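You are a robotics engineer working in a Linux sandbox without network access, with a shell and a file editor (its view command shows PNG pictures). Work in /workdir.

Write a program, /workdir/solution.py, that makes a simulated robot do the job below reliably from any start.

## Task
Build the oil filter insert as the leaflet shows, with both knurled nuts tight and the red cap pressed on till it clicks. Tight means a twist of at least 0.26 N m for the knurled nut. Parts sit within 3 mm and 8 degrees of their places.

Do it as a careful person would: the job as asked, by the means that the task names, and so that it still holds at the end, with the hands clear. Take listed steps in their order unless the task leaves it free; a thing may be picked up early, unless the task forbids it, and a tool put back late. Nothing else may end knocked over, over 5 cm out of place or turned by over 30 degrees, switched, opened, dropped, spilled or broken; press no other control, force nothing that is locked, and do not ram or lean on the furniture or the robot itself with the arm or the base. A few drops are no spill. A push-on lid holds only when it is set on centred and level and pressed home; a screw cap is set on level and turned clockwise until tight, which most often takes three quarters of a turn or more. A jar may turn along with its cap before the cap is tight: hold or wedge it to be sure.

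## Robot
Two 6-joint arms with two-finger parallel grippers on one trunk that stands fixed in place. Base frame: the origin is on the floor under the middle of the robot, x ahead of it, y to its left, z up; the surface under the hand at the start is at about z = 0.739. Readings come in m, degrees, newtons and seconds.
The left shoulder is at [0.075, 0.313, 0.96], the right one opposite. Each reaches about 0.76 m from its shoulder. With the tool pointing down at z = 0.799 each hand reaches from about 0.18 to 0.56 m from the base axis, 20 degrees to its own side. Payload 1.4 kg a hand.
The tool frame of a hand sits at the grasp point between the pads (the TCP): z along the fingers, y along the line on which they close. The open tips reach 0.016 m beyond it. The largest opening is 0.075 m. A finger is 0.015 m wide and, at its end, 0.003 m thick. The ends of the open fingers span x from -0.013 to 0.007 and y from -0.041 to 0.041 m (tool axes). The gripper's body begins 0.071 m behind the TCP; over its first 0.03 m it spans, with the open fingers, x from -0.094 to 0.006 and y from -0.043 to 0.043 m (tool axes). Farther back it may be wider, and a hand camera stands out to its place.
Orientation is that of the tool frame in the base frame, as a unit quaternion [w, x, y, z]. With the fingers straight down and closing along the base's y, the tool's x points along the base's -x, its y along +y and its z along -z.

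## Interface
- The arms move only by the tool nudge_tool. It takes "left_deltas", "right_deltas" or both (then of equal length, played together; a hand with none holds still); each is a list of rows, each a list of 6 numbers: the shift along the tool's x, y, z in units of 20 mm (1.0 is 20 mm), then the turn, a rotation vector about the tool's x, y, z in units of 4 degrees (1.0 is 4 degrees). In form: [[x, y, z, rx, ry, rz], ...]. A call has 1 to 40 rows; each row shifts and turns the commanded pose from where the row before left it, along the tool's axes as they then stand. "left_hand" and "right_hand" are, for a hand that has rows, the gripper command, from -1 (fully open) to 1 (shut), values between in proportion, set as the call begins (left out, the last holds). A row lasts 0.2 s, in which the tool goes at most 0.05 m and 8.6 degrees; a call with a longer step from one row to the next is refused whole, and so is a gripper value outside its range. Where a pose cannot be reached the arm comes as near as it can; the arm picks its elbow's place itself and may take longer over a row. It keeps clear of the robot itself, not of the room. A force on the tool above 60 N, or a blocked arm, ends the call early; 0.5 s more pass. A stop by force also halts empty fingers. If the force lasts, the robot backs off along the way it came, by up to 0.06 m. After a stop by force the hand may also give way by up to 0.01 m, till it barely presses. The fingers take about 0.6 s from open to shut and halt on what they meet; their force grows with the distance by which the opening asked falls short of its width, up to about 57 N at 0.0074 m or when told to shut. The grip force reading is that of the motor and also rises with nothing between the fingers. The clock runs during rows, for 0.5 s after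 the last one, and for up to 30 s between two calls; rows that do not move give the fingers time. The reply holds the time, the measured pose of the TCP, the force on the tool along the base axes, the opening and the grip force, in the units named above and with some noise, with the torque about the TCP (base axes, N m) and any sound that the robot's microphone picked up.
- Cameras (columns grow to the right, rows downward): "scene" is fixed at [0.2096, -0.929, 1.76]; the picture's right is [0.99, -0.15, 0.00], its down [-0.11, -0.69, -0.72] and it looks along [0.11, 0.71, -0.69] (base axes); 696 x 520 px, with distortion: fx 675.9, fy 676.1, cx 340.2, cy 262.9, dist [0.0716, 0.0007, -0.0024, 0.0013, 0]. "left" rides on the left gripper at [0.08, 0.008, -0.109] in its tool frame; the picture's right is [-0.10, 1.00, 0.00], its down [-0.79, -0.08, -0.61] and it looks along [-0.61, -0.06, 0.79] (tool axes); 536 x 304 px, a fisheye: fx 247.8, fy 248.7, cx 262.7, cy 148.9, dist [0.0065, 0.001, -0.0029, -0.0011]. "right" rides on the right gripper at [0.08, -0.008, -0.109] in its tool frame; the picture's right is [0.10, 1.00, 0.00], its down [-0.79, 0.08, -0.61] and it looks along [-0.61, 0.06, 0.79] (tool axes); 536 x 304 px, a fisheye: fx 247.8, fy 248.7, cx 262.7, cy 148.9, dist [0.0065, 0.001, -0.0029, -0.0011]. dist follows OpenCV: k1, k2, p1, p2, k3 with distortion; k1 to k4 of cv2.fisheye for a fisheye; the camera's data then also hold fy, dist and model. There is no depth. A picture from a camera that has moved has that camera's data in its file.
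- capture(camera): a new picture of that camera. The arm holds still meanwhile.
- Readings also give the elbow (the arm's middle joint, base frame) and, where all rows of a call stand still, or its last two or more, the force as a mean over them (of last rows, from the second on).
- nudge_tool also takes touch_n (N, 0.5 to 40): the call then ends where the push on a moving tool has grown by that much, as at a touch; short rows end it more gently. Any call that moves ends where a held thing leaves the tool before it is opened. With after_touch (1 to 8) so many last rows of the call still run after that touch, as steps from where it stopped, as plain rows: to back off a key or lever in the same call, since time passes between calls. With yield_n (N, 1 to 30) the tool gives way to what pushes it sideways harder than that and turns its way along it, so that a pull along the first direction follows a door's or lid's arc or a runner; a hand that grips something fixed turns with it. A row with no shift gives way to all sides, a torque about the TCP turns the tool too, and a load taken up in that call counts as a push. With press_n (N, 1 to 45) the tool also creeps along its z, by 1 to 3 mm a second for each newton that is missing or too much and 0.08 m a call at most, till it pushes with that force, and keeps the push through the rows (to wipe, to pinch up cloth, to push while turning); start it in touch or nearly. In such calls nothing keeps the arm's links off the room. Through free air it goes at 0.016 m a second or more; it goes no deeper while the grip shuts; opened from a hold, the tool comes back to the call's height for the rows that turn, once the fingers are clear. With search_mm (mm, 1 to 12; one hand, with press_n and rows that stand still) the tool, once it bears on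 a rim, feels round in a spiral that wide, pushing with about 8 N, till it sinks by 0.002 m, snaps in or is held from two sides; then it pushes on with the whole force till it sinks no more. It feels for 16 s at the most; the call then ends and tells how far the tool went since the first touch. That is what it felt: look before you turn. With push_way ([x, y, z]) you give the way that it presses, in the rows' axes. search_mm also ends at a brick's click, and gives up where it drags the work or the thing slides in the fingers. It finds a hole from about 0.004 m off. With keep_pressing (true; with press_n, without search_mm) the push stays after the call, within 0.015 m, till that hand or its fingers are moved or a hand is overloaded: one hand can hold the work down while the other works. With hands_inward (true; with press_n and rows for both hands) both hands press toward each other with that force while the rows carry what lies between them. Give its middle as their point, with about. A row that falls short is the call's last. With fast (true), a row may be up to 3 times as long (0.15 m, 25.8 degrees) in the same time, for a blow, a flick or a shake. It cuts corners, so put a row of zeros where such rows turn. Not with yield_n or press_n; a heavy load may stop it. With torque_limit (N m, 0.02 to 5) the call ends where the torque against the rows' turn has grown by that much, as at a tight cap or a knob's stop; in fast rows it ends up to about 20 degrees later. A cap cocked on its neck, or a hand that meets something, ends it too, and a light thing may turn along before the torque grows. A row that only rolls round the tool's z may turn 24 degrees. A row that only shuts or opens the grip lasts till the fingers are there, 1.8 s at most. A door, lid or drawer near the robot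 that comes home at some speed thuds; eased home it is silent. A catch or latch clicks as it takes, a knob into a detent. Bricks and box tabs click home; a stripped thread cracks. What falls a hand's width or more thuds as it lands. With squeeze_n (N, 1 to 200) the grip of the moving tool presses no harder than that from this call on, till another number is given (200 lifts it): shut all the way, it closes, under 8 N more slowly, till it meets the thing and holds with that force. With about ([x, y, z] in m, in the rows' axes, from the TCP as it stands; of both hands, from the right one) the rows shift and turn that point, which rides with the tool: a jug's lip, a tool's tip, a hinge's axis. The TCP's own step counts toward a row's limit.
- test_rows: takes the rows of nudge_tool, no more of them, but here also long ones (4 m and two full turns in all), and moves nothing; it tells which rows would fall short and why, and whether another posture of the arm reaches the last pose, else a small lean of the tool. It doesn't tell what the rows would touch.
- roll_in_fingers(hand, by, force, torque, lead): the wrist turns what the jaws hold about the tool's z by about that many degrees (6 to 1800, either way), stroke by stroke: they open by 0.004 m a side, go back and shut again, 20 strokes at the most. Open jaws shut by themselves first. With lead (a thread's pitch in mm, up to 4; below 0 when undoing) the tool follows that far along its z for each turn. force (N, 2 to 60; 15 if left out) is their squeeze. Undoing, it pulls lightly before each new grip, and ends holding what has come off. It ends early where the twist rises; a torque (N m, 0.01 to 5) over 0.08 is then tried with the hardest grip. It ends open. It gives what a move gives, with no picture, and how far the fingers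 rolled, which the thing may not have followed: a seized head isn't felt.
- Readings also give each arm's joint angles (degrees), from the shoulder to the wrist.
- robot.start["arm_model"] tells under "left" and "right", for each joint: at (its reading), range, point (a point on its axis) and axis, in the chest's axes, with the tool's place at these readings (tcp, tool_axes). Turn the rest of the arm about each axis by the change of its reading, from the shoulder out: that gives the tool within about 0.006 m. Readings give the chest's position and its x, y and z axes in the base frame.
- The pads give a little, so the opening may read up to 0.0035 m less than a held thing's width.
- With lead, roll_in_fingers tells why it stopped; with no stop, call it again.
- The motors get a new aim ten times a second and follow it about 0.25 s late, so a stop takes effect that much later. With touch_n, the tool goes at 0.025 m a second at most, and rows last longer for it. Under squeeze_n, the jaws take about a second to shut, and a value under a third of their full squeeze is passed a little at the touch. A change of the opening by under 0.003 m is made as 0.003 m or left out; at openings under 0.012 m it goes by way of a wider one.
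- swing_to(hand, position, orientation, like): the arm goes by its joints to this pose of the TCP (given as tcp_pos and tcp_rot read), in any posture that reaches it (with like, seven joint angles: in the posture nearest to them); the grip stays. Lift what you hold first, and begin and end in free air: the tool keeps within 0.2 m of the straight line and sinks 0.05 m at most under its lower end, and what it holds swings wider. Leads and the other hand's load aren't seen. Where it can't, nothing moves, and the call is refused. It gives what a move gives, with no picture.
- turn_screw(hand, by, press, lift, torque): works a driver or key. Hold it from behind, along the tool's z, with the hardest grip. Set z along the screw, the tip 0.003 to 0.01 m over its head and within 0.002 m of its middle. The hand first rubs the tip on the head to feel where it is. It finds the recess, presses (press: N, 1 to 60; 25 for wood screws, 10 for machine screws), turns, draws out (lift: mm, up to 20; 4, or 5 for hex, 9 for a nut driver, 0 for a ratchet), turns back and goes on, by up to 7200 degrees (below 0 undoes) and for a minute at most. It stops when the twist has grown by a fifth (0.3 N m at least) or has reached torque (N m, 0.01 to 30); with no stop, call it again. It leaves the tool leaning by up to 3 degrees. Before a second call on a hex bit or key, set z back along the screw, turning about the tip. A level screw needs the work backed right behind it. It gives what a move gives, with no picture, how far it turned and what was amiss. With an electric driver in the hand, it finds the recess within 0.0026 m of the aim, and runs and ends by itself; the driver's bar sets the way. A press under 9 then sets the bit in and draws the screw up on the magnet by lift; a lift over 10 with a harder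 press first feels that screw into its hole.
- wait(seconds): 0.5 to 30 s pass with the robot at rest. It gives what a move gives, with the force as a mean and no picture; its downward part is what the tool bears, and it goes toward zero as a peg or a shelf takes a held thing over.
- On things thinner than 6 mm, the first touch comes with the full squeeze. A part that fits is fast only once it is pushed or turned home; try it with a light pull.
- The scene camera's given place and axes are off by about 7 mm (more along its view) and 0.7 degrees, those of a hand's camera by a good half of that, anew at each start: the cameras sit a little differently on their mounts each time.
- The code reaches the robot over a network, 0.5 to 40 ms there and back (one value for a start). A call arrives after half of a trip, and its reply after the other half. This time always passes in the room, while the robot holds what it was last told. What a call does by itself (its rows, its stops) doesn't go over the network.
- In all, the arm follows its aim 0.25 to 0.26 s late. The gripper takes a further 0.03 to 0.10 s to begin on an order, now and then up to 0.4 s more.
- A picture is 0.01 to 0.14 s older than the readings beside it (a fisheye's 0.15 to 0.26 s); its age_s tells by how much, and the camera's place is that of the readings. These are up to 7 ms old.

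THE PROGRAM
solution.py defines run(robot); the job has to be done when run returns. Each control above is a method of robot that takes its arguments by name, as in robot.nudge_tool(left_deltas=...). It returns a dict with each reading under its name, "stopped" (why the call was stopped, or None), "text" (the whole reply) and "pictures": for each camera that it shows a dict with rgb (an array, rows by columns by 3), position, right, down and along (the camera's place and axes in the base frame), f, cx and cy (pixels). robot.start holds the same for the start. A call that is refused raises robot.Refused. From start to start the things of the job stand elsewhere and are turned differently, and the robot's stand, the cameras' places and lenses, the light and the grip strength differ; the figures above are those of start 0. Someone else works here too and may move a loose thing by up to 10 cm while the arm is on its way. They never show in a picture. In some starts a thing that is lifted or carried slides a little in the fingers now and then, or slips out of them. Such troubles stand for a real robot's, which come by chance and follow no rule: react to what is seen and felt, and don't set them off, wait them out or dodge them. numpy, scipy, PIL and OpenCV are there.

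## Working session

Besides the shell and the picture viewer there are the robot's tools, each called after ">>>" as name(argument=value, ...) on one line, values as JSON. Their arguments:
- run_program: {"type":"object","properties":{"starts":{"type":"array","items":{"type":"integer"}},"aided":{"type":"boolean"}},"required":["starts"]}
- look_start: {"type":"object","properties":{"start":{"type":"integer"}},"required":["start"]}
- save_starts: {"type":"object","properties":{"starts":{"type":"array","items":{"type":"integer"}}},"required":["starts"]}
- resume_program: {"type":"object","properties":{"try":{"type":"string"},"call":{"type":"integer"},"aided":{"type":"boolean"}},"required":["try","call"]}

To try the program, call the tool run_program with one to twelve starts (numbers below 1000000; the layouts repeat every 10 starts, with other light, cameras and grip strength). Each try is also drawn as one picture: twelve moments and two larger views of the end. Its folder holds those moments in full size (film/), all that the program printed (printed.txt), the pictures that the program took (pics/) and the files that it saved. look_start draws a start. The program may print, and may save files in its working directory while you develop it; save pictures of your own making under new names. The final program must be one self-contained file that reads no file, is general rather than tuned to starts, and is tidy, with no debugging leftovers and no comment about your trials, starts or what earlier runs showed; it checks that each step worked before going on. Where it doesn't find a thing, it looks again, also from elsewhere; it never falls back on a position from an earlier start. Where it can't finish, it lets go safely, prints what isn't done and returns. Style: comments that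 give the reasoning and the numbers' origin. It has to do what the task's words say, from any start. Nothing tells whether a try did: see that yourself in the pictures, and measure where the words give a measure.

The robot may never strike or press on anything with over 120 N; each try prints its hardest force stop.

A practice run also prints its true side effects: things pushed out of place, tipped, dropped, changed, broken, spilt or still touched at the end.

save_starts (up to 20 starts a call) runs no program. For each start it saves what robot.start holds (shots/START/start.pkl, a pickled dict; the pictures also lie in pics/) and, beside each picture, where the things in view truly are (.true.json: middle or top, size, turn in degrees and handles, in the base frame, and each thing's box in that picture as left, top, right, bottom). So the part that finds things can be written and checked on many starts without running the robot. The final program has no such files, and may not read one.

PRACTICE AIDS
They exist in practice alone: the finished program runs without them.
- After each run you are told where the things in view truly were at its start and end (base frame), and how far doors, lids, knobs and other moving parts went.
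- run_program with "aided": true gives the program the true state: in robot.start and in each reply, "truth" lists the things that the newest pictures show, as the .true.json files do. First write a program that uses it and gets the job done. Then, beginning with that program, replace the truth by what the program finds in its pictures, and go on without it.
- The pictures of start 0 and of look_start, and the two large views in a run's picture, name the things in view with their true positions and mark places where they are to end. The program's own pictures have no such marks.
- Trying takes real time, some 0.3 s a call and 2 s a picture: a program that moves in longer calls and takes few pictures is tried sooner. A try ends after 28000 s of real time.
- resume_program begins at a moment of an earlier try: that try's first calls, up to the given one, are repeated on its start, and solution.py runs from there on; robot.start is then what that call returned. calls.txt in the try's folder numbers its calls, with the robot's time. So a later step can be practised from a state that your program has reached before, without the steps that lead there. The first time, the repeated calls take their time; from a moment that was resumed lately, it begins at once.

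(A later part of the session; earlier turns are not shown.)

```bash
cd /workdir; ls -R runs/003_start0 | head -60; cat runs/003_start0/calls.txt; cut -c1-900 runs/003_start0/printed.txt
```

```text
runs/003_start0:
calls.txt
film
film.png
pics
printed.txt
solution.py

runs/003_start0/film:
00_0s.png
01_0s.png
02_6s.png
03_6s.png
04_6s.png
05_6s.png
06_10s.png
07_10s.png
08_10s.png
09_10s.png
10_10s.png
11_10s.png

runs/003_start0/pics:
000_left.json
000_left.png
000_right.json
000_right.png
000_scene.json
000_scene.png
003_right.json
003_right.png
005_right.json
005_right.png
008_right.json
008_right.png
010_right.json
010_right.png
012_scene.json
012_scene.png
1 1.4 s nudge_tool
2 3.0 s nudge_tool
3 3.0 s capture
4 4.0 s nudge_tool
5 4.0 s capture
6 5.5 s nudge_tool
7 5.6 s capture
8 6.9 s nudge_tool
9 6.9 s capture
10 9.9 s nudge_tool
11 9.9 s capture
12 9.9 s test_rows
['Refused', '__class__', '__copy__', '__deepcopy__', '__delattr__', '__dict__', '__dir__', '__doc__', '__eq__', '__firstlineno__', '__format__', '__ge__', '__getattr__', '__getattribute__', '__getstate__', '__gt__', '__hash__', '__init__', '__init_subclass__', '__le__', '__lt__', '__module__', '__ne__', '__new__', '__reduce__', '__reduce_ex__', '__repr__', '__setattr__', '__sizeof__', '__static_attributes__', '__str__', '__subclasshook__', '__weakref__', '_answer', '_n', 'start']
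dict_keys(['stopped', 'text', 'clock', 'left_tcp_pos', 'left_tcp_rot', 'left_ft_force', 'left_ft_torque', 'left_width', 'left_finger_force', 'left_joint angles', 'left_elbow', 'right_tcp_pos', 'right_tcp_rot', 'right_ft_force', 'right_ft_torque', 'right_width', 'right_finger_force', 'right_joint angles', 'right_elbow', 'chest position', 'chest axes', 'truth', 'pictures', 'arm_model'])
[{'name': 'filter candle', 'centre': [0.41, 0.287, 0.811], 'size': [0.022, 0.022, 0.127], 'yaw': -86.0, 'tilt': 0, 'foot_top_z': [0.747, 0.874]}, {'name': 'filter candle', 'centre': [0.465, 0.291, 0.811], 'size': [0.022, 0.022, 0.127], 'yaw': -86.0, 'tilt': 0, 'foot_top_z': [0.747, 0.874]}, {'name': 'filter candle', 'centre': [0.414, 0.231, 0.811], 'size': [0.022, 0.022, 0.127], 'yaw': -86.0, 'tilt': 0, 'foot_top_z': [0.747, 0.874]}, {'name': 'filter candle', 'centre': [0.47, 0.235, 0.811], 'size': [0.022, 0.022, 0.127], 'yaw': -86.0, 'tilt': 0, 'foot_top_z': [0.747, 0.874]}, {'name': 'filter candle', 'centre': [0.38, -0.123, 0.811], 'size': [0.022, 0.022, 0.127], 'yaw': -89.0, 'tilt': 0, 'foot_top_z': [0.747, 0.874]}, {'name': 'filter candle', 'centre': [0.436, -0.122, 0.811], 'size': [0.022, 0.022, 0.127], 'yaw': -89.0, 'tilt': 0, 'foot_top_z': [0.747, 0.874]}, {'name': 'filter candle'
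go right [ 0.3967 -0.3     1.    ] -> [0.3962, -0.3001, 1.0003] [-0.001, -0.002, 1.0, 0.0] [0.0, 25.1, 0.0, 69.2, 85.8, 90.0, -0.2] [-4.2, -0.1, -3.6] None [] 0.69
clock: 1.4
left_tcp_pos: [0.2365, 0.4836, 1.0283]
left_tcp_rot: [-0.002, -0.002, 1.0, 0.006]
left_ft_force: [-0.5, 0.3, 0.1]
left_ft_torque: [0.02, 0.05, 0.02]
left_width: 0.0749
left_finger_force: 0.0
left_joint angles: [-39.4, 3.8, 0.0, 89.6, 86.3, 90.7, -39.2]
left_elbow: [0.089, 0.3239, 1.2231]
right_tcp_pos: [0.3962, -0.3001, 1.0003]
right_tcp_rot: [-0.001, -0.002, 1.0, 0.0]
right_ft_force: [-4.2, -0.1, -3.6]
right_ft_torque: [-0.04, -0.05, 0.02]
right_width: 0.0749
right_finger_force: 0.1
right_joint angles: [0.0, 25.1, 0.0, 69.2, 85.8, 90.0, -0.2]
right_elbow: [0.192, -0.2998, 1.199]
right joints allow a turn about the tool's z of: [120.0, -120.0]
chest position: [-0.0002, -0.0002, 0.96]
chest axes: [[1.0, 0.0, 0.0], [0.0, 1.0, 0.0], [0.0, 0.0, 1.0]]
dict_keys(['stopped', 'text', 'clock', 'left_tcp_pos', 'left_tcp_rot', 'left_ft_force', 'left_ft_torque', 'left_width', 'left_finger_force', 'left_joint angles', 'left_elbow', 'right_tcp_pos', 'right_tcp_rot', 'right_ft_force', 'right_ft_torque', 'right_width', 'right_finger_force', 'right_joint angles', 'right_elbow', "right joints allow a turn about the tool's z of", 'chest position', 'chest axes', 'truth', 'pictures'])
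go right [ 0.4 -0.   1. ] -> [0.3977, -0.172, 0.9989] [0.004, -0.003, 1.0, 0.002] [18.6, 30.4, 0.0, 61.5, 87.6, 90.0, 18.3] [8.7, 1.9, 2.8] None [] 0.84
0.5719516277313232
taken dict_keys(['stopped', 'text', 'taken', 'truth', 'pictures'])
[{'name': 'filter candle', 'centre': [0.41, 0.287, 0.811], 'size': [0.022, 0.022, 0.127], 'yaw': -86.0, 'tilt': 0, 'foot_top_z': [0.747, 0.874]}, {'name': 'filter candle', 'centre': [0.465, 0.291, 0.811], 'size': [0.022, 0.022, 0.127], 'yaw': -86.0, 'tilt': 0, 'foot_top_z': [0.747, 0.874]}, {'name': 'filter candle', 'centre': [0.414, 0.231, 0.811], 'size': [0.022, 0.022, 0.127], 'yaw': -86.0, 'tilt': 0, 'foot_top_z': [0.747, 0.874]}, {'name': 'filter candle', 'centre': [0.47, 0.235, 0.811], 'size': [0.022, 0.022, 0.127], 'yaw': -86.0, 'tilt': 0, 'foot_top_z': [0.747, 0.874]}, {'name': 'filter candle', 'centre': [0.38, -0.123, 0.811], 'size': [0.022, 0.022, 0.127], 'yaw': -89.0, 'tilt': 0, 'foot_top_z': [0.747, 0.874]}, {'name': 'filter candle', 'centre': [0.436, -0.122, 0.811], 'size': [0.022, 0.022, 0.127], 'yaw': -89.0, 'tilt': 0, 'foot_top_z': [0.747, 0.874]}, {'name': 'filter candle'
go right [0.46 0.05 0.96] -> [0.4219, -0.1505, 0.9792] [0.003, -0.002, 1.0, 0.003] [20.2, 38.5, 0.0, 53.1, 88.0, 89.9, 20.0] [-7.2, -2.8, -3.7] None [] 0.48
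go right [0.46 0.05 1.  ] -> [0.4232, -0.1504, 1.0188] [0.22, 0.0, 0.976, 0.002] [24.2, 14.2, 0.0, 80.4, 61.8, 100.0, 22.1] [8.0, 2.7, 3.3] None [] 0.76
go right [0.46 0.05 1.  ] -> [0.4217, -0.1503, 1.0194] [0.071, 0.001, 0.997, 0.003] [21.3, 32.3, 0.0, 52.9, 87.2, 92.7, 21.2] [-9.2, -2.7, -5.7] None [] 0.68
go right [ 0.4 -0.3  1. ] -> [0.3688, -0.501, 0.9851] [0.278, 0.002, 0.961, 0.0] [-38.0, 4.6, 0.0, 100.9, 48.0, 70.9, -33.3] [-3.9, 3.6, -3.4] None [] 1.43
{'stopped': None, 'text': 'right hand would fall short: row 9, 10 (row 9: joint 4 at its end (1 is at the shoulder); short by 0.006 m and 0.0 degrees; no clear posture reaches the last pose from here; it does with the tool turned by [-13.0, 0.0, -8.0] degrees about the base axes)', 'right hand would fall short': 'row 9, 10 (row 9: joint 4 at its end (1 is at the shoulder); short by 0.006 m and 0.0 degrees; no clear posture reaches the last pose from here; it does with the tool turned by [-13.0, 0.0, -8.0] degrees about the base axes)', 'truth': [{'name': 'filter candle', 'centre': [0.41, 0.287, 0.811], 'size': [0.022, 0.022, 0.127], 'yaw': -86.0, 'tilt': 0, 'foot_top_z': [0.747, 0.874]}, {'name': 'filter candle', 'centre': [0.465, 0.291, 0.811], 'size': [0.022, 0.022, 0.127], 'yaw': -86.0, 'tilt': 0, 'foot_top_z': [0.747, 0.874]}, {'name': 'filter candle', 'centre': [0.414, 0.231, 0.811]
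```

View /workdir/runs/003_start0/film.png

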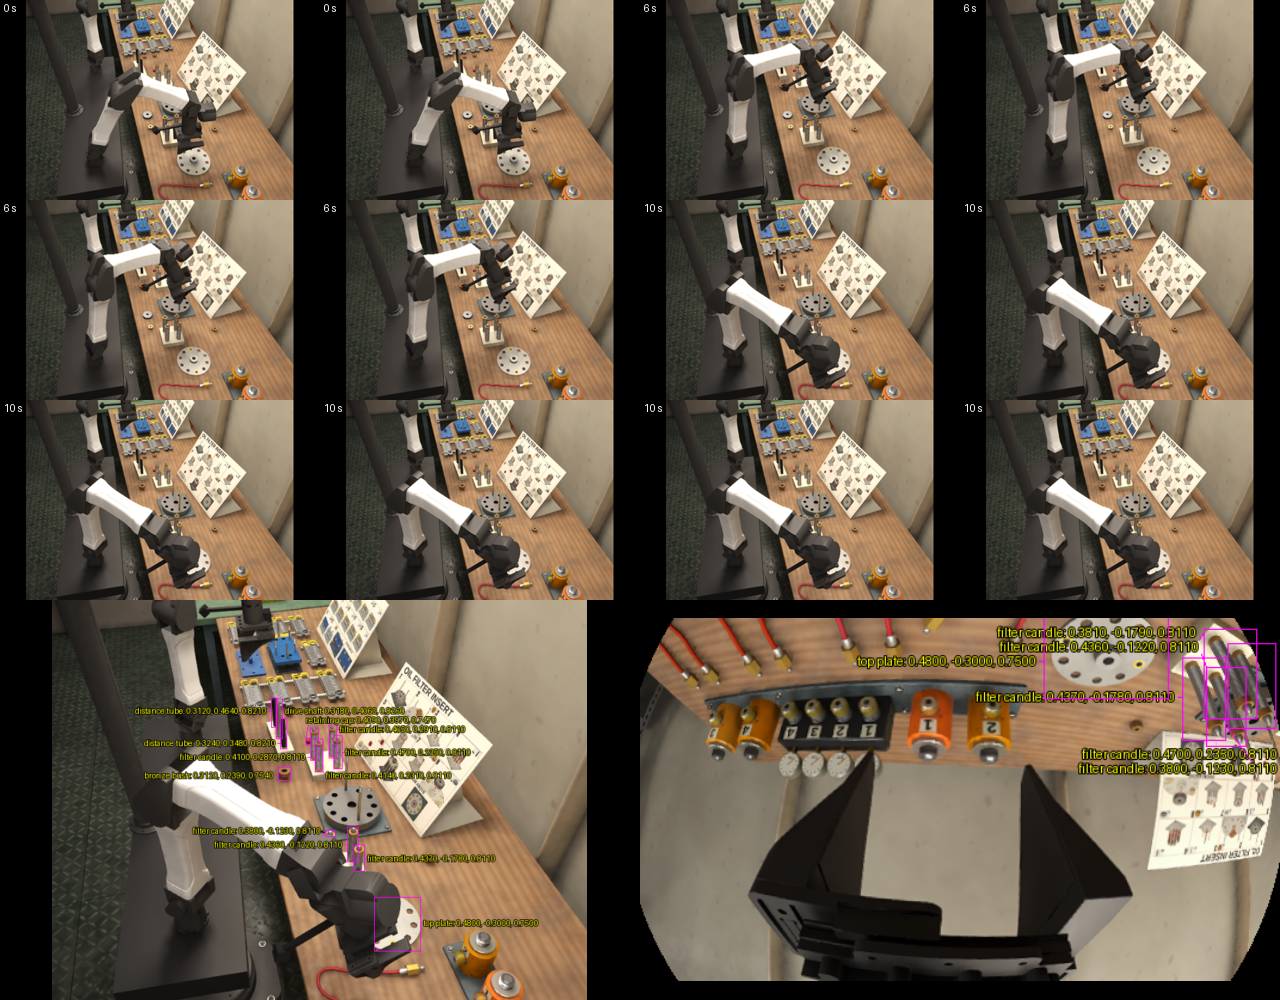

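```bash
cd /workdir
python3 -c "
import pickle, numpy as np, cv2
ims=[]
def proj(p,P):
    R=np.array([p['right'],p['down'],p['along']]);X=(np.array(P)-p['position'])@R.T
    K=np.array([[p['f'],0,p['cx']],[0,p['fy'],p['cy']],[0,0,1]])
    return cv2.projectPoints(X.reshape(-1,1,3),np.zeros(3),np.zeros(3),K,p['dist'])[0].reshape(-1,2)
zs=[.739,.734,.733,.731,.736,.737,.737,.743,.738,.740]
for s in [10,11,12,3,14,5,6,7,8,9]:
    d=pickle.load(open(f'shots/{s}/start.pkl','rb'))
    p=d['pictures']['scene']
    xs=np.arange(0.85,0.2,-0.002);ys=np.arange(0.7,-0.6,-0.002)
    X,Y=np.meshgrid(xs,ys,indexing='ij')
    uv=proj(p,np.stack([X,Y,np.full_like(X,zs[s%10]+0.005)],-1).reshape(-1,3)).reshape(X.shape+(2,)).astype(np.float32)
    im=cv2.remap(p['rgb'][:,:,::-1],uv[...,0],uv[...,1],cv2.INTER_CUBIC)
    for x in np.arange(0.3,0.81,0.1): cv2.line(im,(0,int((0.85-x)/0.002)),(650,int((0.85-x)/0.002)),(0,255,0) if abs(x-.5)<.01 else (0,120,0),1)
    for y in np.arange(-0.5,0.61,0.1): cv2.line(im,(int((0.7-y)/0.002),0),(int((0.7-y)/0.002),400),(0,255,0) if abs(y)<.01 else (0,120,0),1)
    cv2.putText(im,str(s),(5,20),0,0.7,(0,255,255),2)
    ims.append(im)
cv2.imwrite('tmp/ortho.png',np.vstack([np.hstack(ims[2*i:2*i+2]) for i in range(5)]))
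"
```

```text
(no output)
```

View /workdir/tmp/ortho.png

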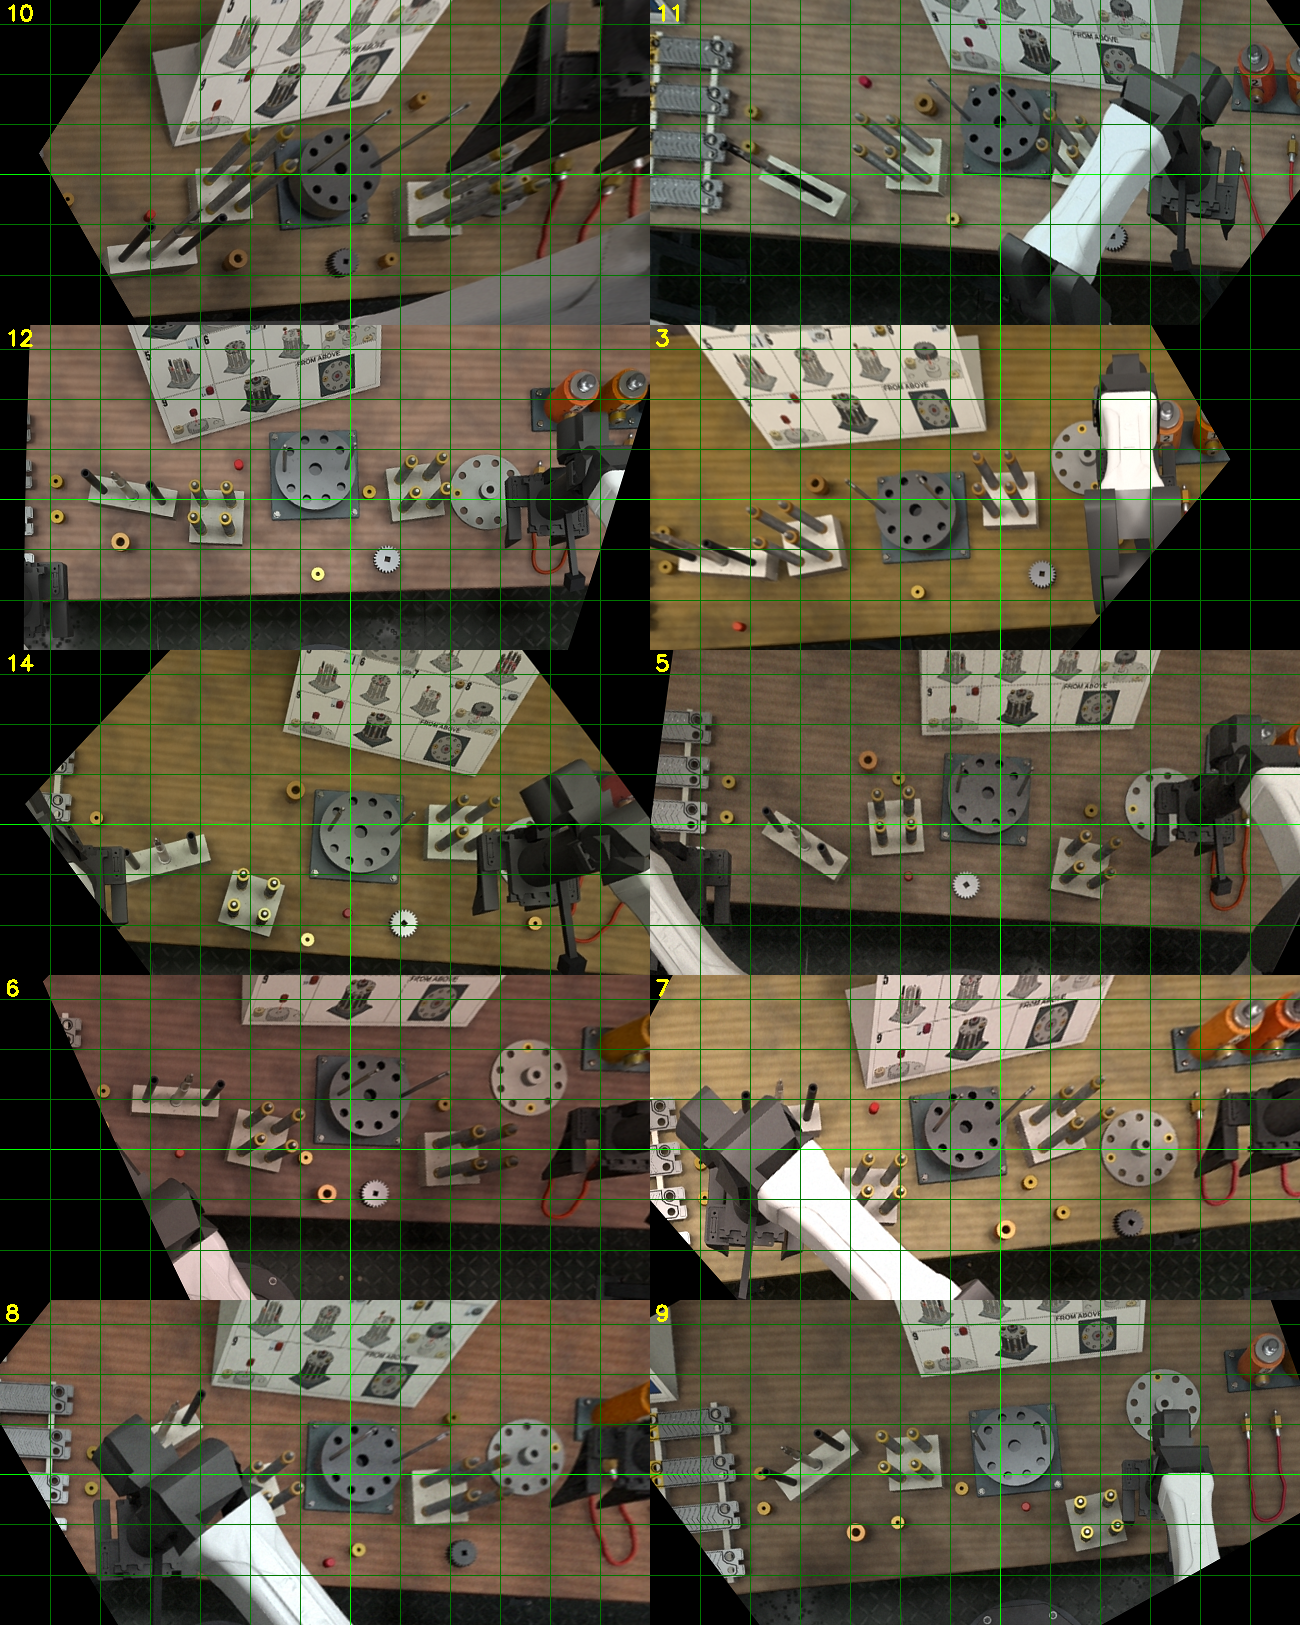

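```bash
cd /workdir; mkdir -p dev; cat > dev/kin.py <<'E'
import numpy as np
from scipy.spatial.transform import Rotation as Rot
def q2R(q): return Rot.from_quat([q[1],q[2],q[3],q[0]]).as_matrix()
def R2q(R):
    q=Rot.from_matrix(R).as_quat(); return [q[3],q[0],q[1],q[2]]
def rotv(v): return Rot.from_rotvec(v).as_matrix()
def logR(R): return Rot.from_matrix(R).as_rotvec()
def Rz(a): c,s=np.cos(a),np.sin(a); return np.array([[c,-s,0],[s,c,0],[0,0,1.]])
def Ry(a): c,s=np.cos(a),np.sin(a); return np.array([[c,0,s],[0,1,0],[-s,0,c]])
def Rx(a): c,s=np.cos(a),np.sin(a); return np.array([[1,0,0],[0,c,-s],[0,s,c]])
DOWN=np.diag([-1.,1,-1])
def toolR(az,tilt,roll=0):
    return Rz(np.radians(az))@Ry(-np.radians(tilt))@DOWN@Rz(np.radians(roll))
IDX=[0,1,3,4,5,6]
class Arm:
    def __init__(s,model,chest):
        s.at=np.radians(np.array(model['at'])[IDX]); s.rng=np.radians(np.array(model['range'])[IDX])
        s.pt=np.array(model['point'])[IDX]+chest; ax=np.array(model['axis'])[IDX]; s.ax=ax/np.linalg.norm(ax,axis=1)[:,None]
        s.tcp=np.array(model['tcp'])+chest; U,_,V=np.linalg.svd(np.array(model['tool_axes']).T); s.R=U@V
    def fk(s,q,full=False):
        R=np.eye(3);t=np.zeros(3);P=[];A=[]
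        for i in range(6):
            P.append(R@s.pt[i]+t);A.append(R@s.ax[i])
            Ri=rotv(s.ax[i]*(q[i]-s.at[i])); t=R@(s.pt[i]-Ri@s.pt[i])+t; R=R@Ri
        if full: return R@s.tcp+t,R@s.R,np.array(P),np.array(A)
        return R@s.tcp+t,R@s.R
E
python3 - <<'E'
import sys; sys.path.insert(0,'/workdir/dev')
from kin import *
import pickle
np.set_printoptions(precision=4,suppress=True)
for s in [0,1,4]:
  d=pickle.load(open(f'/workdir/shots/{s}/start.pkl','rb'))
  for h in ['left','right']:
    a=Arm(d['arm_model'][h],np.array([0,0,.96]))
    p,R,P,A=a.fk(np.radians([0,0,90,90,90,0]),True)
    print(h,p,R.ravel());print(np.hstack([P,A]))
d=pickle.load(open(f'/workdir/shots/0/start.pkl','rb'))
a=Arm(d['arm_model']['right'],np.array([0,0,.96]))
for q,p in [([-38.0, 4.6, 100.9, 48.0, 70.9, -33.3],[0.3688, -0.501, 0.9851]),([24.2, 14.2, 80.4, 61.8, 100.0, 22.1],[0.4232, -0.1504, 1.0188])]:
    pp,R=a.fk(np.radians(q));print(pp-p,R2q(R))
E
```

```text
left [0.281  0.3    1.0437] [-1.      0.0001  0.0001  0.0001  1.     -0.     -0.0001 -0.     -1.    ]
[[ 0.06    0.3     0.9191  0.      0.     -1.    ]
 [ 0.08    0.3     0.96    0.      1.      0.    ]
 [ 0.08    0.2999  1.224   0.      1.     -0.    ]
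 [ 0.325   0.3     1.284   0.      1.     -0.    ]
 [ 0.3645  0.3     1.21    1.      0.      0.    ]
 [ 0.325   0.3     1.1747 -0.0001  0.      1.    ]]
right [ 0.281  -0.3     1.0437] [-1.      0.     -0.      0.      1.      0.0001  0.      0.0001 -1.    ]
[[ 0.06   -0.3     0.9191  0.      0.      1.    ]
 [ 0.08   -0.3     0.96    0.0001  1.      0.    ]
 [ 0.08   -0.3     1.224   0.0001  1.     -0.    ]
 [ 0.325  -0.3     1.2841  0.0001  1.      0.    ]
 [ 0.3645 -0.3     1.2101 -1.      0.0001  0.    ]
 [ 0.325  -0.3     1.1748 -0.      0.0001 -1.    ]]
left [0.281  0.3    1.0437] [-1.     -0.0001 -0.     -0.0001  1.     -0.0001  0.     -0.0001 -1.    ]
[[ 0.06    0.3     0.9191  0.      0.     -1.    ]
 [ 0.08    0.3     0.96   -0.0001  1.      0.    ]
 [ 0.08    0.3     1.224  -0.0001  1.      0.    ]
 [ 0.325   0.3     1.284  -0.0001  1.      0.    ]
 [ 0.3645  0.3     1.21    1.      0.0001 -0.0001]
 [ 0.325   0.3     1.1746  0.      0.0001  1.    ]]
right [ 0.281  -0.3     1.0437] [-1. -0. -0. -0.  1.  0.  0.  0. -1.]
[[ 0.06   -0.3     0.9191  0.      0.      1.    ]
 [ 0.08   -0.3     0.96   -0.      1.      0.    ]
 [ 0.08   -0.3     1.224  -0.      1.     -0.    ]
 [ 0.325  -0.3     1.284  -0.      1.     -0.    ]
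 [ 0.3645 -0.3     1.21   -1.     -0.     -0.    ]
 [ 0.3251 -0.3     1.1747  0.      0.     -1.    ]]
left [0.281  0.3    1.0437] [-1.     -0.      0.     -0.      1.      0.0001 -0.      0.0001 -1.    ]
[[ 0.06    0.3     0.9191  0.      0.     -1.    ]
 [ 0.08    0.2999  0.96   -0.      1.      0.    ]
 [ 0.08    0.3     1.2241 -0.      1.      0.    ]
 [ 0.3249  0.3     1.284  -0.      1.      0.    ]
 [ 0.3645  0.3     1.21    1.      0.      0.    ]
 [ 0.325   0.3     1.1747 -0.     -0.      1.    ]]
right [ 0.281  -0.3     1.0437] [-1.      0.0001  0.0001  0.0001  1.      0.0001 -0.0001  0.0001 -1.    ]
[[ 0.06   -0.3     0.9191  0.      0.      1.    ]
 [ 0.08   -0.2999  0.96    0.      1.      0.    ]
 [ 0.08   -0.2999  1.224   0.      1.     -0.    ]
 [ 0.325  -0.3     1.284   0.      1.     -0.    ]
 [ 0.3645 -0.3     1.21   -1.      0.     -0.0001]
 [ 0.325  -0.3     1.1747  0.0001  0.0001 -1.    ]]
[-0.0001 -0.0001  0.    ] [np.float64(0.2778086338238543), np.float64(0.001369542713758268), np.float64(0.9606353386670081), np.float64(-0.000483145735093927)]
[ 0.0002 -0.0001  0.0005] [np.float64(0.22082448153753706), np.float64(-4.473236658513027e-05), np.float64(0.9753121434174642), np.float64(0.0016641079066112801)]
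```

```bash
cd /workdir; cat > dev/kin.py <<'E'
import numpy as np, cv2
from scipy.spatial.transform import Rotation as Rot
def q2R(q): return Rot.from_quat([q[1],q[2],q[3],q[0]]).as_matrix()
def R2q(R):
    q=Rot.from_matrix(R).as_quat(); return [q[3],q[0],q[1],q[2]]
def rotv(v): return Rot.from_rotvec(v).as_matrix()
def logR(R): return Rot.from_matrix(R).as_rotvec()
def Rz(a): c,s=np.cos(a),np.sin(a); return np.array([[c,-s,0],[s,c,0],[0,0,1.]])
def Ry(a): c,s=np.cos(a),np.sin(a); return np.array([[c,0,s],[0,1,0],[-s,0,c]])
def Rx(a): c,s=np.cos(a),np.sin(a); return np.array([[1,0,0],[0,c,-s],[0,s,c]])
DOWN=np.diag([-1.,1,-1])
rad=np.radians;deg=np.degrees
def toolR(az,tilt,roll=0):
    return Rz(rad(az))@Ry(-rad(tilt))@DOWN@Rz(rad(roll))
SIDE={'left':1,'right':-1}
LO=rad([-148,-88,2,-88,2,-118]);HI=rad([148,118,175,88,178,118])
def canon(h,ang):
    q=rad(np.array(ang,float)[[0,1,3,4,5,6]])
    if h=='left': q=np.array([-q[0],q[1],q[2],q[3],np.pi-q[4],-q[5]])
    return q
def fk(h,q,full=False):
    b=np.array([.06,.3*SIDE[h],.96]);R1=Rz(q[0]);s=b+R1@[.02,0,0]
    R2=R1@Ry(q[1]);e=s+R2@[0,0,.264];R3=R2@Ry(q[2]);w=e+R3@[-.06,0,.245]
    R4=R3@Ry(q[3]);c=w+R4@[0,0,.074];R5=R4@Rx(q[4]-np.pi/2);R=R5@Rz(q[5])
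    p=c+R@[.044,0,.1663]
    if full: return p,R,np.array([b,s,e,w,c,c]),np.array([[0,0,1],R1[:,1],R1[:,1],R1[:,1],R4[:,0],R5[:,2]])
    return p,R
def ik(h,p,R):
    c=p-R@[.044,0,.1663]-np.array([.06,.3*SIDE[h],.96]);q1=np.arctan2(c[1],c[0]);M=Rz(-q1)@R
    z=M[:,2];a=np.arctan2(z[0],z[2])%(2*np.pi);q5=np.pi/2-np.arcsin(np.clip(z[1],-1,1))
    N=(Ry(a)@Rx(q5-np.pi/2)).T@M;q6=np.arctan2(N[1,0],N[0,0])
    x=np.hypot(c[0],c[1])-.02-.074*np.sin(a);y=c[2]-.074*np.cos(a)
    L1,L2=.264,np.hypot(.06,.245);d=np.arctan2(.06,.245)
    cb=(x*x+y*y-L1*L1-L2*L2)/(2*L1*L2)
    if abs(cb)>1: return None
    b=np.arccos(cb);q2=np.arctan2(x,y)-np.arctan2(L2*np.sin(b),L1+L2*np.cos(b));q3=b+d
    return np.array([q1,q2,q3,a-q2-q3,q5,q6])
def ok(q,m=0): return q is not None and np.all(q>=LO+rad(m)) and np.all(q<=HI-rad(m))
def camR(p): return np.array([p['right'],p['down'],p['along']]).T
def projc(p,X):
    X=np.asarray(X,float)
    k=p['dist']
    if p['model']=='fisheye':
        r=np.hypot(X[...,0],X[...,1])+1e-12;t=np.arctan2(r,X[...,2]);t2=t*t
        s=t*(1+t2*(k[0]+t2*(k[1]+t2*(k[2]+t2*k[3]))))/r
        x,y=X[...,0]*s,X[...,1]*s
    else:
        a,b=X[...,0]/X[...,2],X[...,1]/X[...,2];r2=a*a+b*b;s=1+r2*(k[0]+r2*(k[1]+r2*k[4]))
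        x=a*s+2*k[2]*a*b+k[3]*(r2+2*a*a);y=b*s+k[2]*(r2+2*b*b)+2*k[3]*a*b
    return np.stack([p['f']*x+p['cx'],p['fy']*y+p['cy']],-1)
def proj(p,P,pose=None):
    c,R=pose if pose is not None else (p['position'],camR(p))
    return projc(p,(np.asarray(P,float)-c)@R)
def rays(p,uv):
    uv=np.asarray(uv,float);x=(uv[...,0]-p['cx'])/p['f'];y=(uv[...,1]-p['cy'])/p['fy'];k=p['dist']
    if p['model']=='fisheye':
        r=np.hypot(x,y)+1e-12;t=r.copy()
        for _ in range(8): t2=t*t;t=r/(1+t2*(k[0]+t2*(k[1]+t2*(k[2]+t2*k[3]))))
        return np.stack([x/r*np.sin(t),y/r*np.sin(t),np.cos(t)],-1)
    a,b=x.copy(),y.copy()
    for _ in range(8):
        r2=a*a+b*b;s=1+r2*(k[0]+r2*(k[1]+r2*k[4]))
        a,b=(x-2*k[2]*a*b-k[3]*(r2+2*a*a))/s,(y-k[2]*(r2+2*b*b)-2*k[3]*a*b)/s
    d=np.stack([a,b,np.ones_like(a)],-1);return d/np.linalg.norm(d,axis=-1,keepdims=True)
E
cat > dev/devbot.py <<'E'
from kin import *
import pickle
class Dev:
    def __init__(s,robot):
        s.r=robot;s.last=robot.start;s.log=[]
        s.cmd={h:s.pose(h) for h in SIDE}
    def pose(s,h): return np.array(s.last[h+'_tcp_pos']),q2R(s.last[h+'_tcp_rot'])
    def q(s,h): return canon(h,s.last[h+'_joint angles'])
    def rows(s,start,poses):
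        p0,R0=start;out=[]
        for p,R in poses:
            out.append([float(v) for v in np.r_[R0.T@(p-p0)/.02,deg(logR(R0.T@R))/4]]);p0,R0=p,R
        return out
    def send(s,h,poses,**k):
        for i in range(0,len(poses),40):
            s.last=s.r.nudge_tool(**{h+'_deltas':s.rows(s.cmd[h],poses[i:i+40])},**k);s.cmd[h]=poses[i:i+40][-1]
        p,R=s.pose(h)
        print(h,'cmd',np.round(s.cmd[h][0],4),'err mm',np.round((p-s.cmd[h][0])*1e3,1),'deg',np.round(deg(logR(R@s.cmd[h][1].T)),2),'q',np.round(deg(s.q(h)),1),'F',s.last[h+'_ft_force'],s.last[h+'_ft_torque'],'w',s.last[h+'_width'],s.last['stopped'])
        return s.last
    def joint(s,h,p,R,still=2,**k):
        q1=ik(h,np.array(p,float),R);assert ok(q1),(p,None if q1 is None else deg(q1))
        q0=ik(h,*s.cmd[h]);n=1
        while True:
            ps=[fk(h,q0+(q1-q0)*i/n) for i in range(n+1)]
            if all(np.linalg.norm(a[0]-b[0])<.035 and np.linalg.norm(logR(a[1].T@b[1]))<rad(7) for a,b in zip(ps,ps[1:])):break
            n+=1
        return s.send(h,ps[1:]+[ps[-1]]*still,**k)
    def line(s,h,p,R=None,step=.02,still=2,**k):
        p0,R0=s.cmd[h];p=np.array(p,float);R=R0 if R is None else R;v=logR(R0.T@R)
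        n=int(max(1,np.ceil(np.linalg.norm(p-p0)/step),np.ceil(deg(np.linalg.norm(v))/5)))
        ps=[(p0+(p-p0)*i/n,R0@rotv(v*i/n)) for i in range(1,n+1)]
        assert all(ok(ik(h,*x)) for x in ps)
        return s.send(h,ps+[ps[-1]]*still,**k)
    def snap(s,c,tag=''):
        r=s.r.capture(camera=c);p=r['pictures'][c]
        s.log.append(dict(cam=c,pic=p,state={k:v for k,v in s.last.items() if k not in('pictures','truth','text')},truth=r.get('truth'),tag=tag,cmd=dict(s.cmd)));return p
    def save(s): pickle.dump(s.log,open('log.pkl','wb'))
E
python3 - <<'E'
import sys; sys.path.insert(0,'/workdir/dev')
from kin import *
import pickle
np.set_printoptions(precision=3,suppress=True,linewidth=200)
d=pickle.load(open(f'/workdir/shots/0/start.pkl','rb'))
for h in SIDE:
    q=canon(h,d[h+'_joint angles']);p,R=fk(h,q);print(p-d[h+'_tcp_pos'],deg(logR(R.T@q2R(d[h+'_tcp_rot']))),deg(ik(h,p,R)-q))
q=canon('right',[-38.0, 4.6,0, 100.9, 48.0, 70.9, -33.3]);print(fk('right',q)[0],R2q(fk('right',q)[1]),deg(ik('right',*fk('right',q))))
print('max radial reach; rows z, cols tilt 0..90')
for z in [.75,.8,.85,.88,.92,.96,1.0,1.05,1.1,1.15]:
    print(z,[ (lambda l:(round(min(l),2),round(max(l),2)) if l else None)([float(r) for r in np.arange(.05,.9,.005) if ok(ik('right',np.array([.06+r,-.3,z]),toolR(0,t)),3) and ik('right',np.array([.06+r,-.3,z]),toolR(0,t))[2]>rad(25)]) for t in [0,10,20,30,40,50,60,75,90]])
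E
```

```text
[-0. -0.  0.] [-0.033  0.081 -0.027] [ 0. -0.  0. -0.  0.  0.]
[-0.  0. -0.] [ 0.029 -0.041  0.072] [ 0. -0.  0.  0.  0.  0.]
[ 0.369 -0.501  0.985] [np.float64(0.27778789939753884), np.float64(0.001364800547142719), np.float64(0.9606413290315905), np.float64(-0.0005071727406185197)] [-38.    4.6 100.9  48.   70.9 -33.3]
max radial reach; rows z, cols tilt 0..90
0.75 [(0.07, 0.48), (0.11, 0.53), (0.15, 0.57), (0.2, 0.61), (0.24, 0.65), (0.27, 0.68), (0.33, 0.71), (0.48, 0.74), (0.6, 0.74)]
0.8 [(0.05, 0.48), (0.07, 0.52), (0.12, 0.56), (0.17, 0.61), (0.22, 0.65), (0.27, 0.68), (0.3, 0.71), (0.43, 0.75), (0.58, 0.76)]
0.85 [(0.05, 0.47), (0.05, 0.51), (0.05, 0.55), (0.07, 0.6), (0.12, 0.64), (0.24, 0.68), (0.29, 0.71), (0.35, 0.75), (0.54, 0.76)]
0.88 [(0.05, 0.45), (0.05, 0.5), (0.05, 0.54), (0.06, 0.59), (0.11, 0.63), (0.15, 0.67), (0.27, 0.71), (0.34, 0.75), (0.51, 0.77)]
0.92 [(0.05, 0.43), (0.05, 0.48), (0.05, 0.53), (0.05, 0.57), (0.08, 0.62), (0.13, 0.66), (0.18, 0.7), (0.31, 0.75), (0.44, 0.77)]
0.96 [(0.06, 0.39), (0.05, 0.46), (0.05, 0.51), (0.05, 0.56), (0.07, 0.6), (0.1, 0.65), (0.16, 0.69), (0.22, 0.74), (0.35, 0.77)]
1.0 [(0.12, 0.33), (0.09, 0.42), (0.07, 0.49), (0.06, 0.53), (0.07, 0.58), (0.1, 0.63), (0.12, 0.68), (0.2, 0.73), (0.31, 0.76)]
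1.05 [None, (0.18, 0.33), (0.12, 0.44), (0.09, 0.5), (0.07, 0.55), (0.1, 0.6), (0.12, 0.65), (0.16, 0.71), (0.22, 0.75)]
1.1 [None, None, (0.23, 0.33), (0.14, 0.45), (0.1, 0.51), (0.1, 0.57), (0.12, 0.62), (0.15, 0.69), (0.19, 0.73)]
1.15 [None, None, None, (0.27, 0.32), (0.15, 0.46), (0.1, 0.52), (0.12, 0.58), (0.15, 0.66), (0.17, 0.71)]
```

```bash
cd /workdir; cat > solution.py <<'E'
import sys; sys.path.insert(0,'/workdir/dev')
from devbot import *
def run(robot):
    d=Dev(robot)
    B=np.array([.47,.055,.77])
    def look(h,T,az,tilt,dist,tag='',roll=0):
        R=toolR(az,tilt,roll); al=R@np.array([-.45,0,.89])
        p=np.array(T)-al*dist-R@[.08,0,-.109]
        if not ok(ik(h,p,R),1): print('skip',h,az,tilt,p); return
        d.joint(h,p,R); d.snap(h,tag)
    d.line('right',[.38,-.3,.98])
    d.snap('scene')
    for az,t,dist in [(45,10,.36),(45,20,.36),(60,15,.33),(30,20,.36),(75,15,.36),(50,20,.30),(50,15,.28)]:
        look('right',B,az,t,dist,'base')
    d.joint('right',[.42,-.1,1.02],toolR(30,25))
    for y in [.02]:
        d.joint('right',[.47,y,1.0],toolR(20,50)); d.snap('right','leaf')
        d.joint('right',[.52,y-.03,.98],toolR(10,55)); d.snap('right','leaf')
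    d.joint('right',[.40,-.15,1.02],toolR(20,25))
    d.joint('right',[.36,-.16,.95],toolR(10,0)); d.snap('right','candles')
    d.joint('right',[.36,-.3,.95],toolR(0,0))
    d.joint('right',[.42,-.3,.82],toolR(0,0)); d.snap('right','plate')
    d.joint('right',[.46,-.3,.80],toolR(0,15)); d.snap('right','plate')
    d.joint('right',[.36,-.3,.95],toolR(0,0))
    d.joint('right',[.28,-.45,1.0],toolR(-30,0))
    d.joint('left',[.3,.35,1.02],toolR(0,10))
    for az,t,dist in [(-35,10,.36),(-35,20,.36),(-50,15,.33),(-20,20,.36),(-65,15,.36),(-40,20,.30)]:
        look('left',B,az,t,dist,'base')
    d.joint('left',[.3,.35,1.02],toolR(0,10))
    d.joint('left',[.27,.4,.96],toolR(15,10)); d.snap('left','shaft')
    d.joint('left',[.27,.4,.93],toolR(15,30)); d.snap('left','shaft')
    d.joint('left',[.27,.39,.86],toolR(15,40)); d.snap('left','shaft')
    d.joint('left',[.27,.39,.80],toolR(15,40)); d.snap('left','shaft')
    d.joint('left',[.27,.25,.80],toolR(-15,20)); d.snap('left','bush')
    d.joint('left',[.36,.26,.85],toolR(0,40)); d.snap('left','candle')
    d.joint('left',[.27,.25,.95],toolR(-15,20))
    d.snap('scene')
    d.save()
E
```

```text
(no output)
```

>>> run_program(starts=[0], aided=true)

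```text
start 0: the program ran to its end; ended at 62 s after 59 calls; force stops 0; side effects: none; picture: runs/004_start0/film.png
truly, at the start (base frame, m): filter candle middle [0.41, 0.287, 0.811], turned -86.0 degrees; filter candle middle [0.465, 0.291, 0.811], turned -86.0 degrees; filter candle middle [0.414, 0.231, 0.811], turned -86.0 degrees; filter candle middle [0.47, 0.235, 0.811], turned -86.0 degrees; filter candle middle [0.38, -0.123, 0.811], turned -89.0 degrees; filter candle middle [0.436, -0.122, 0.811], turned -89.0 degrees; filter candle middle [0.381, -0.179, 0.811], turned -89.0 degrees; filter candle middle [0.437, -0.178, 0.811], turned -89.0 degrees; distance tube middle [0.312, 0.464, 0.821], turned -84.0 degrees; distance tube middle [0.324, 0.348, 0.821], turned -84.0 degrees; bronze bush middle [0.312, 0.239, 0.754], turned -147.0 degrees; drive shaft middle [0.318, 0.406, 0.826], turned -84.0 degrees; top plate middle [0.48, -0.3, 0.75], turned -93.0 degrees; gear wheel middle [0.312, 0.013, 0.746], turned 176.0 degrees; retaining cap middle [0.409, 0.397, 0.747], turned -70.0 degrees; knurled nut middle [0.315, -0.076, 0.747], turned -8.0 degrees
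truly, at the end (base frame, m): filter candle middle [0.41, 0.287, 0.811], turned -86.0 degrees; filter candle middle [0.465, 0.291, 0.811], turned -86.0 degrees; filter candle middle [0.414, 0.231, 0.811], turned -86.0 degrees; filter candle middle [0.47, 0.235, 0.811], turned -86.0 degrees; filter candle middle [0.38, -0.123, 0.811], turned -89.0 degrees; filter candle middle [0.436, -0.122, 0.811], turned -89.0 degrees; filter candle middle [0.381, -0.179, 0.811], turned -89.0 degrees; filter candle middle [0.437, -0.178, 0.811], turned -89.0 degrees; distance tube middle [0.312, 0.464, 0.821], turned -84.0 degrees; distance tube middle [0.324, 0.348, 0.821], turned -84.0 degrees; bronze bush middle [0.312, 0.239, 0.754], turned -147.0 degrees; drive shaft middle [0.318, 0.406, 0.826], turned -84.0 degrees; top plate middle [0.48, -0.3, 0.75], turned -93.0 degrees; gear wheel middle [0.312, 0.013, 0.746], turned 176.0 degrees; retaining cap middle [0.409, 0.397, 0.747], turned -70.0 degrees; knurled nut middle [0.315, -0.076, 0.747], turned -8.0 degrees
m [-1.  -0.   0.6] deg [ 0.14  0.24 -0.33] q [11.  -4.9 99.1 76.2 91.8 11.2] F [0.4, 1.5, 0.8] [0.02, 0.01, -0.04] w 0.0749 None
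left cmd [0.3738 0.1224 0.9639] err mm [-1.8  0.6  2.4] deg [-0.21 -0.05 -0.32] q [-29.7  19.5  83.9  66.6  91.    5.4] F [-1.9, 1.0, -0.8] [0.0, 0.01, -0.04] w 0.0749 None
left cmd [0.3477 0.1407 0.9406] err mm [ 0.9 -1.3  0.2] deg [ 0.02 -0.2  -0.34] q [-28.8   4.3 109.   46.6  92.1   6. ] F [1.7, -1.4, 0.5] [0.0, 0.02, -0.02] w 0.0749 None
left cmd [0.3967 0.1423 0.9307] err mm [-1.1 -0.  -0.1] deg [-0.07 -0.19 -0.01] q [-25.1  18.1  94.   54.   96.2  24.1] F [-2.2, -0.3, -0.3] [0.04, -0.04, -0.02] w 0.0749 None
left cmd [0.3296 0.1061 0.9406] err mm [-0.6 -0.6  0.5] deg [-0.17  0.01 -0.27] q [-36.5   5.1 108.   47.6  84.7 -15.4] F [1.6, 0.3, 0.5] [-0.04, 0.01, -0.01] w 0.0749 None
left cmd [0.4134 0.1764 0.953 ] err mm [-1.7 -0.4  1.8] deg [ 0.16 -0.24 -0.16] q [-19.5  19.   87.1  63.1 100.5  44.7] F [-3.3, -0.1, -1.8] [0.06, -0.03, 0.02] w 0.0749 None
left cmd [0.389  0.123  0.8997] err mm [-1.5  1.5 -0.4] deg [-0.13  0.04 -0.32] q [-27.6  15.5 105.3  39.7  94.4  12. ] F [2.2, -1.1, 0.5] [0.01, -0.01, -0.07] w 0.0749 None
left cmd [0.3  0.35 1.02] err mm [ 0.3 -1.  -1.2] deg [-0.01  0.24  0.11] q [10.9 -4.7 99.3 75.7 91.8 10.6] F [0.6, -0.2, 0.1] [0.03, 0.02, 0.03] w 0.0749 None
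left cmd [0.27 0.4  0.96] err mm [-1.3 -0.2  1.8] deg [-0.04  0.16 -0.24] q [ 24.9  -8.2 115.4  63.2  91.7   9.9] F [2.3, 1.0, 0.4] [0.0, 0.02, 0.03] w 0.0749 None
left cmd [0.27 0.4  0.93] err mm [-0.5  0.2  1.2] deg [ 0.39 -0.24  0.09] q [ 27.8 -27.  138.5  38.7  96.1  11.2] F [1.0, 1.2, 1.0] [0.01, 0.04, 0.0] w 0.0749 None
left cmd [0.27 0.39 0.86] err mm [-1.7  1.5 -1. ] deg [ 0.25 -0.09  0.13] q [ 27.6 -31.3 161.9  10.   97.9   9.8] F [0.4, 0.5, 0.8] [0.04, 0.0, -0.01] w 0.0749 None
left cmd [0.27 0.39 0.8 ] err mm [ 1.6  0.8 38. ] deg [ 0.24 -0.2  -0.12] q [ 27.  -25.6 165.2   0.7  97.7   9.4] F [-0.6, -0.4, 1.4] [-0.02, 0.09, -0.02] w 0.0749 None
left cmd [0.27 0.25 0.8 ] err mm [ 1.6  2.2 37.6] deg [-0.01  0.13 -0.07] q [-12.5 -11.7 149.2  22.5  90.9   2.4] F [-1.1, -0.2, -0.3] [-0.02, -0.02, 0.02] w 0.0749 None
left cmd [0.36 0.26 0.85] err mm [ 1.7  2.  35.5] deg [ 0.08  0.38 -0.22] q [ -9.3 -12.5 144.3   8.8  84.2  -7. ] F [-0.8, -0.5, 0.5] [-0.05, 0.04, 0.03] w 0.0749 None
left cmd [0.27 0.25 0.95] err mm [-0.4  3.2 36.9] deg [ 0.29 -0.01  0.12] q [-12.7 -21.5 120.2  61.5  90.5   2.2] F [-1.0, -0.1, -0.9] [0.0, -0.01, 0.01] w 0.0749 None
```

```bash
cd /workdir; ls runs/004_start0 runs/004_start0/pics | head -70 | tr '\n' ' '; cat > dev/mont.py <<'E'
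import sys,cv2,numpy as np
def mont(ims,out,cols=3,s=1.0,labels=None):
    ims=[cv2.resize(i,None,fx=s,fy=s,interpolation=cv2.INTER_CUBIC) for i in ims]
    H=max(i.shape[0] for i in ims);W=max(i.shape[1] for i in ims)
    ims=[cv2.copyMakeBorder(i,0,H-i.shape[0],0,W-i.shape[1],0) for i in ims]
    if labels:
        for i,l in zip(ims,labels): cv2.putText(i,str(l),(3,16),0,0.5,(0,255,255),1)
    while len(ims)%cols: ims.append(np.zeros_like(ims[0]))
    cv2.imwrite(out,np.vstack([np.hstack(ims[i:i+cols]) for i in range(0,len(ims),cols)]))
if __name__=='__main__':
    out,cols,s=sys.argv[1],int(sys.argv[2]),float(sys.argv[3]);f=sys.argv[4:]
    mont([cv2.imread(x) for x in f],out,cols,s,[x.split('/')[-1][:-4] for x in f])
E
python3 dev/mont.py tmp/a.png 3 1 $(ls runs/004_start0/pics/*right.png | tail -n +2); python3 dev/mont.py tmp/b.png 3 1 $(ls runs/004_start0/pics/*left.png | tail -n +2)
```

```text
runs/004_start0: calls.txt film film.png log.pkl pics printed.txt solution.py  runs/004_start0/pics: 000_left.json 000_left.png 000_right.json 000_right.png 000_scene.json 000_scene.png 002_scene.json 002_scene.png 004_right.json 004_right.png 006_right.json 006_right.png 009_right.json 009_right.png 011_right.json 011_right.png 013_right.json 013_right.png 016_right.json 016_right.png 018_right.json 018_right.png 022_right.json 022_right.png 024_right.json 024_right.png 028_right.json 028_right.png 031_right.json 031_right.png 034_right.json 034_right.png 040_left.json 040_left.png 042_left.json 042_left.png 045_left.json 045_left.png 047_left.json 047_left.png 049_left.json 049_left.png 052_left.json 052_left.png 055_left.json 055_left.png 058_left.json 058_left.png 060_left.json 060_left.png 062_left.json 062_left.png 064_left.json 064_left.png 067_left.json 067_left.png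 069_scene.json 069_scene.png 
```

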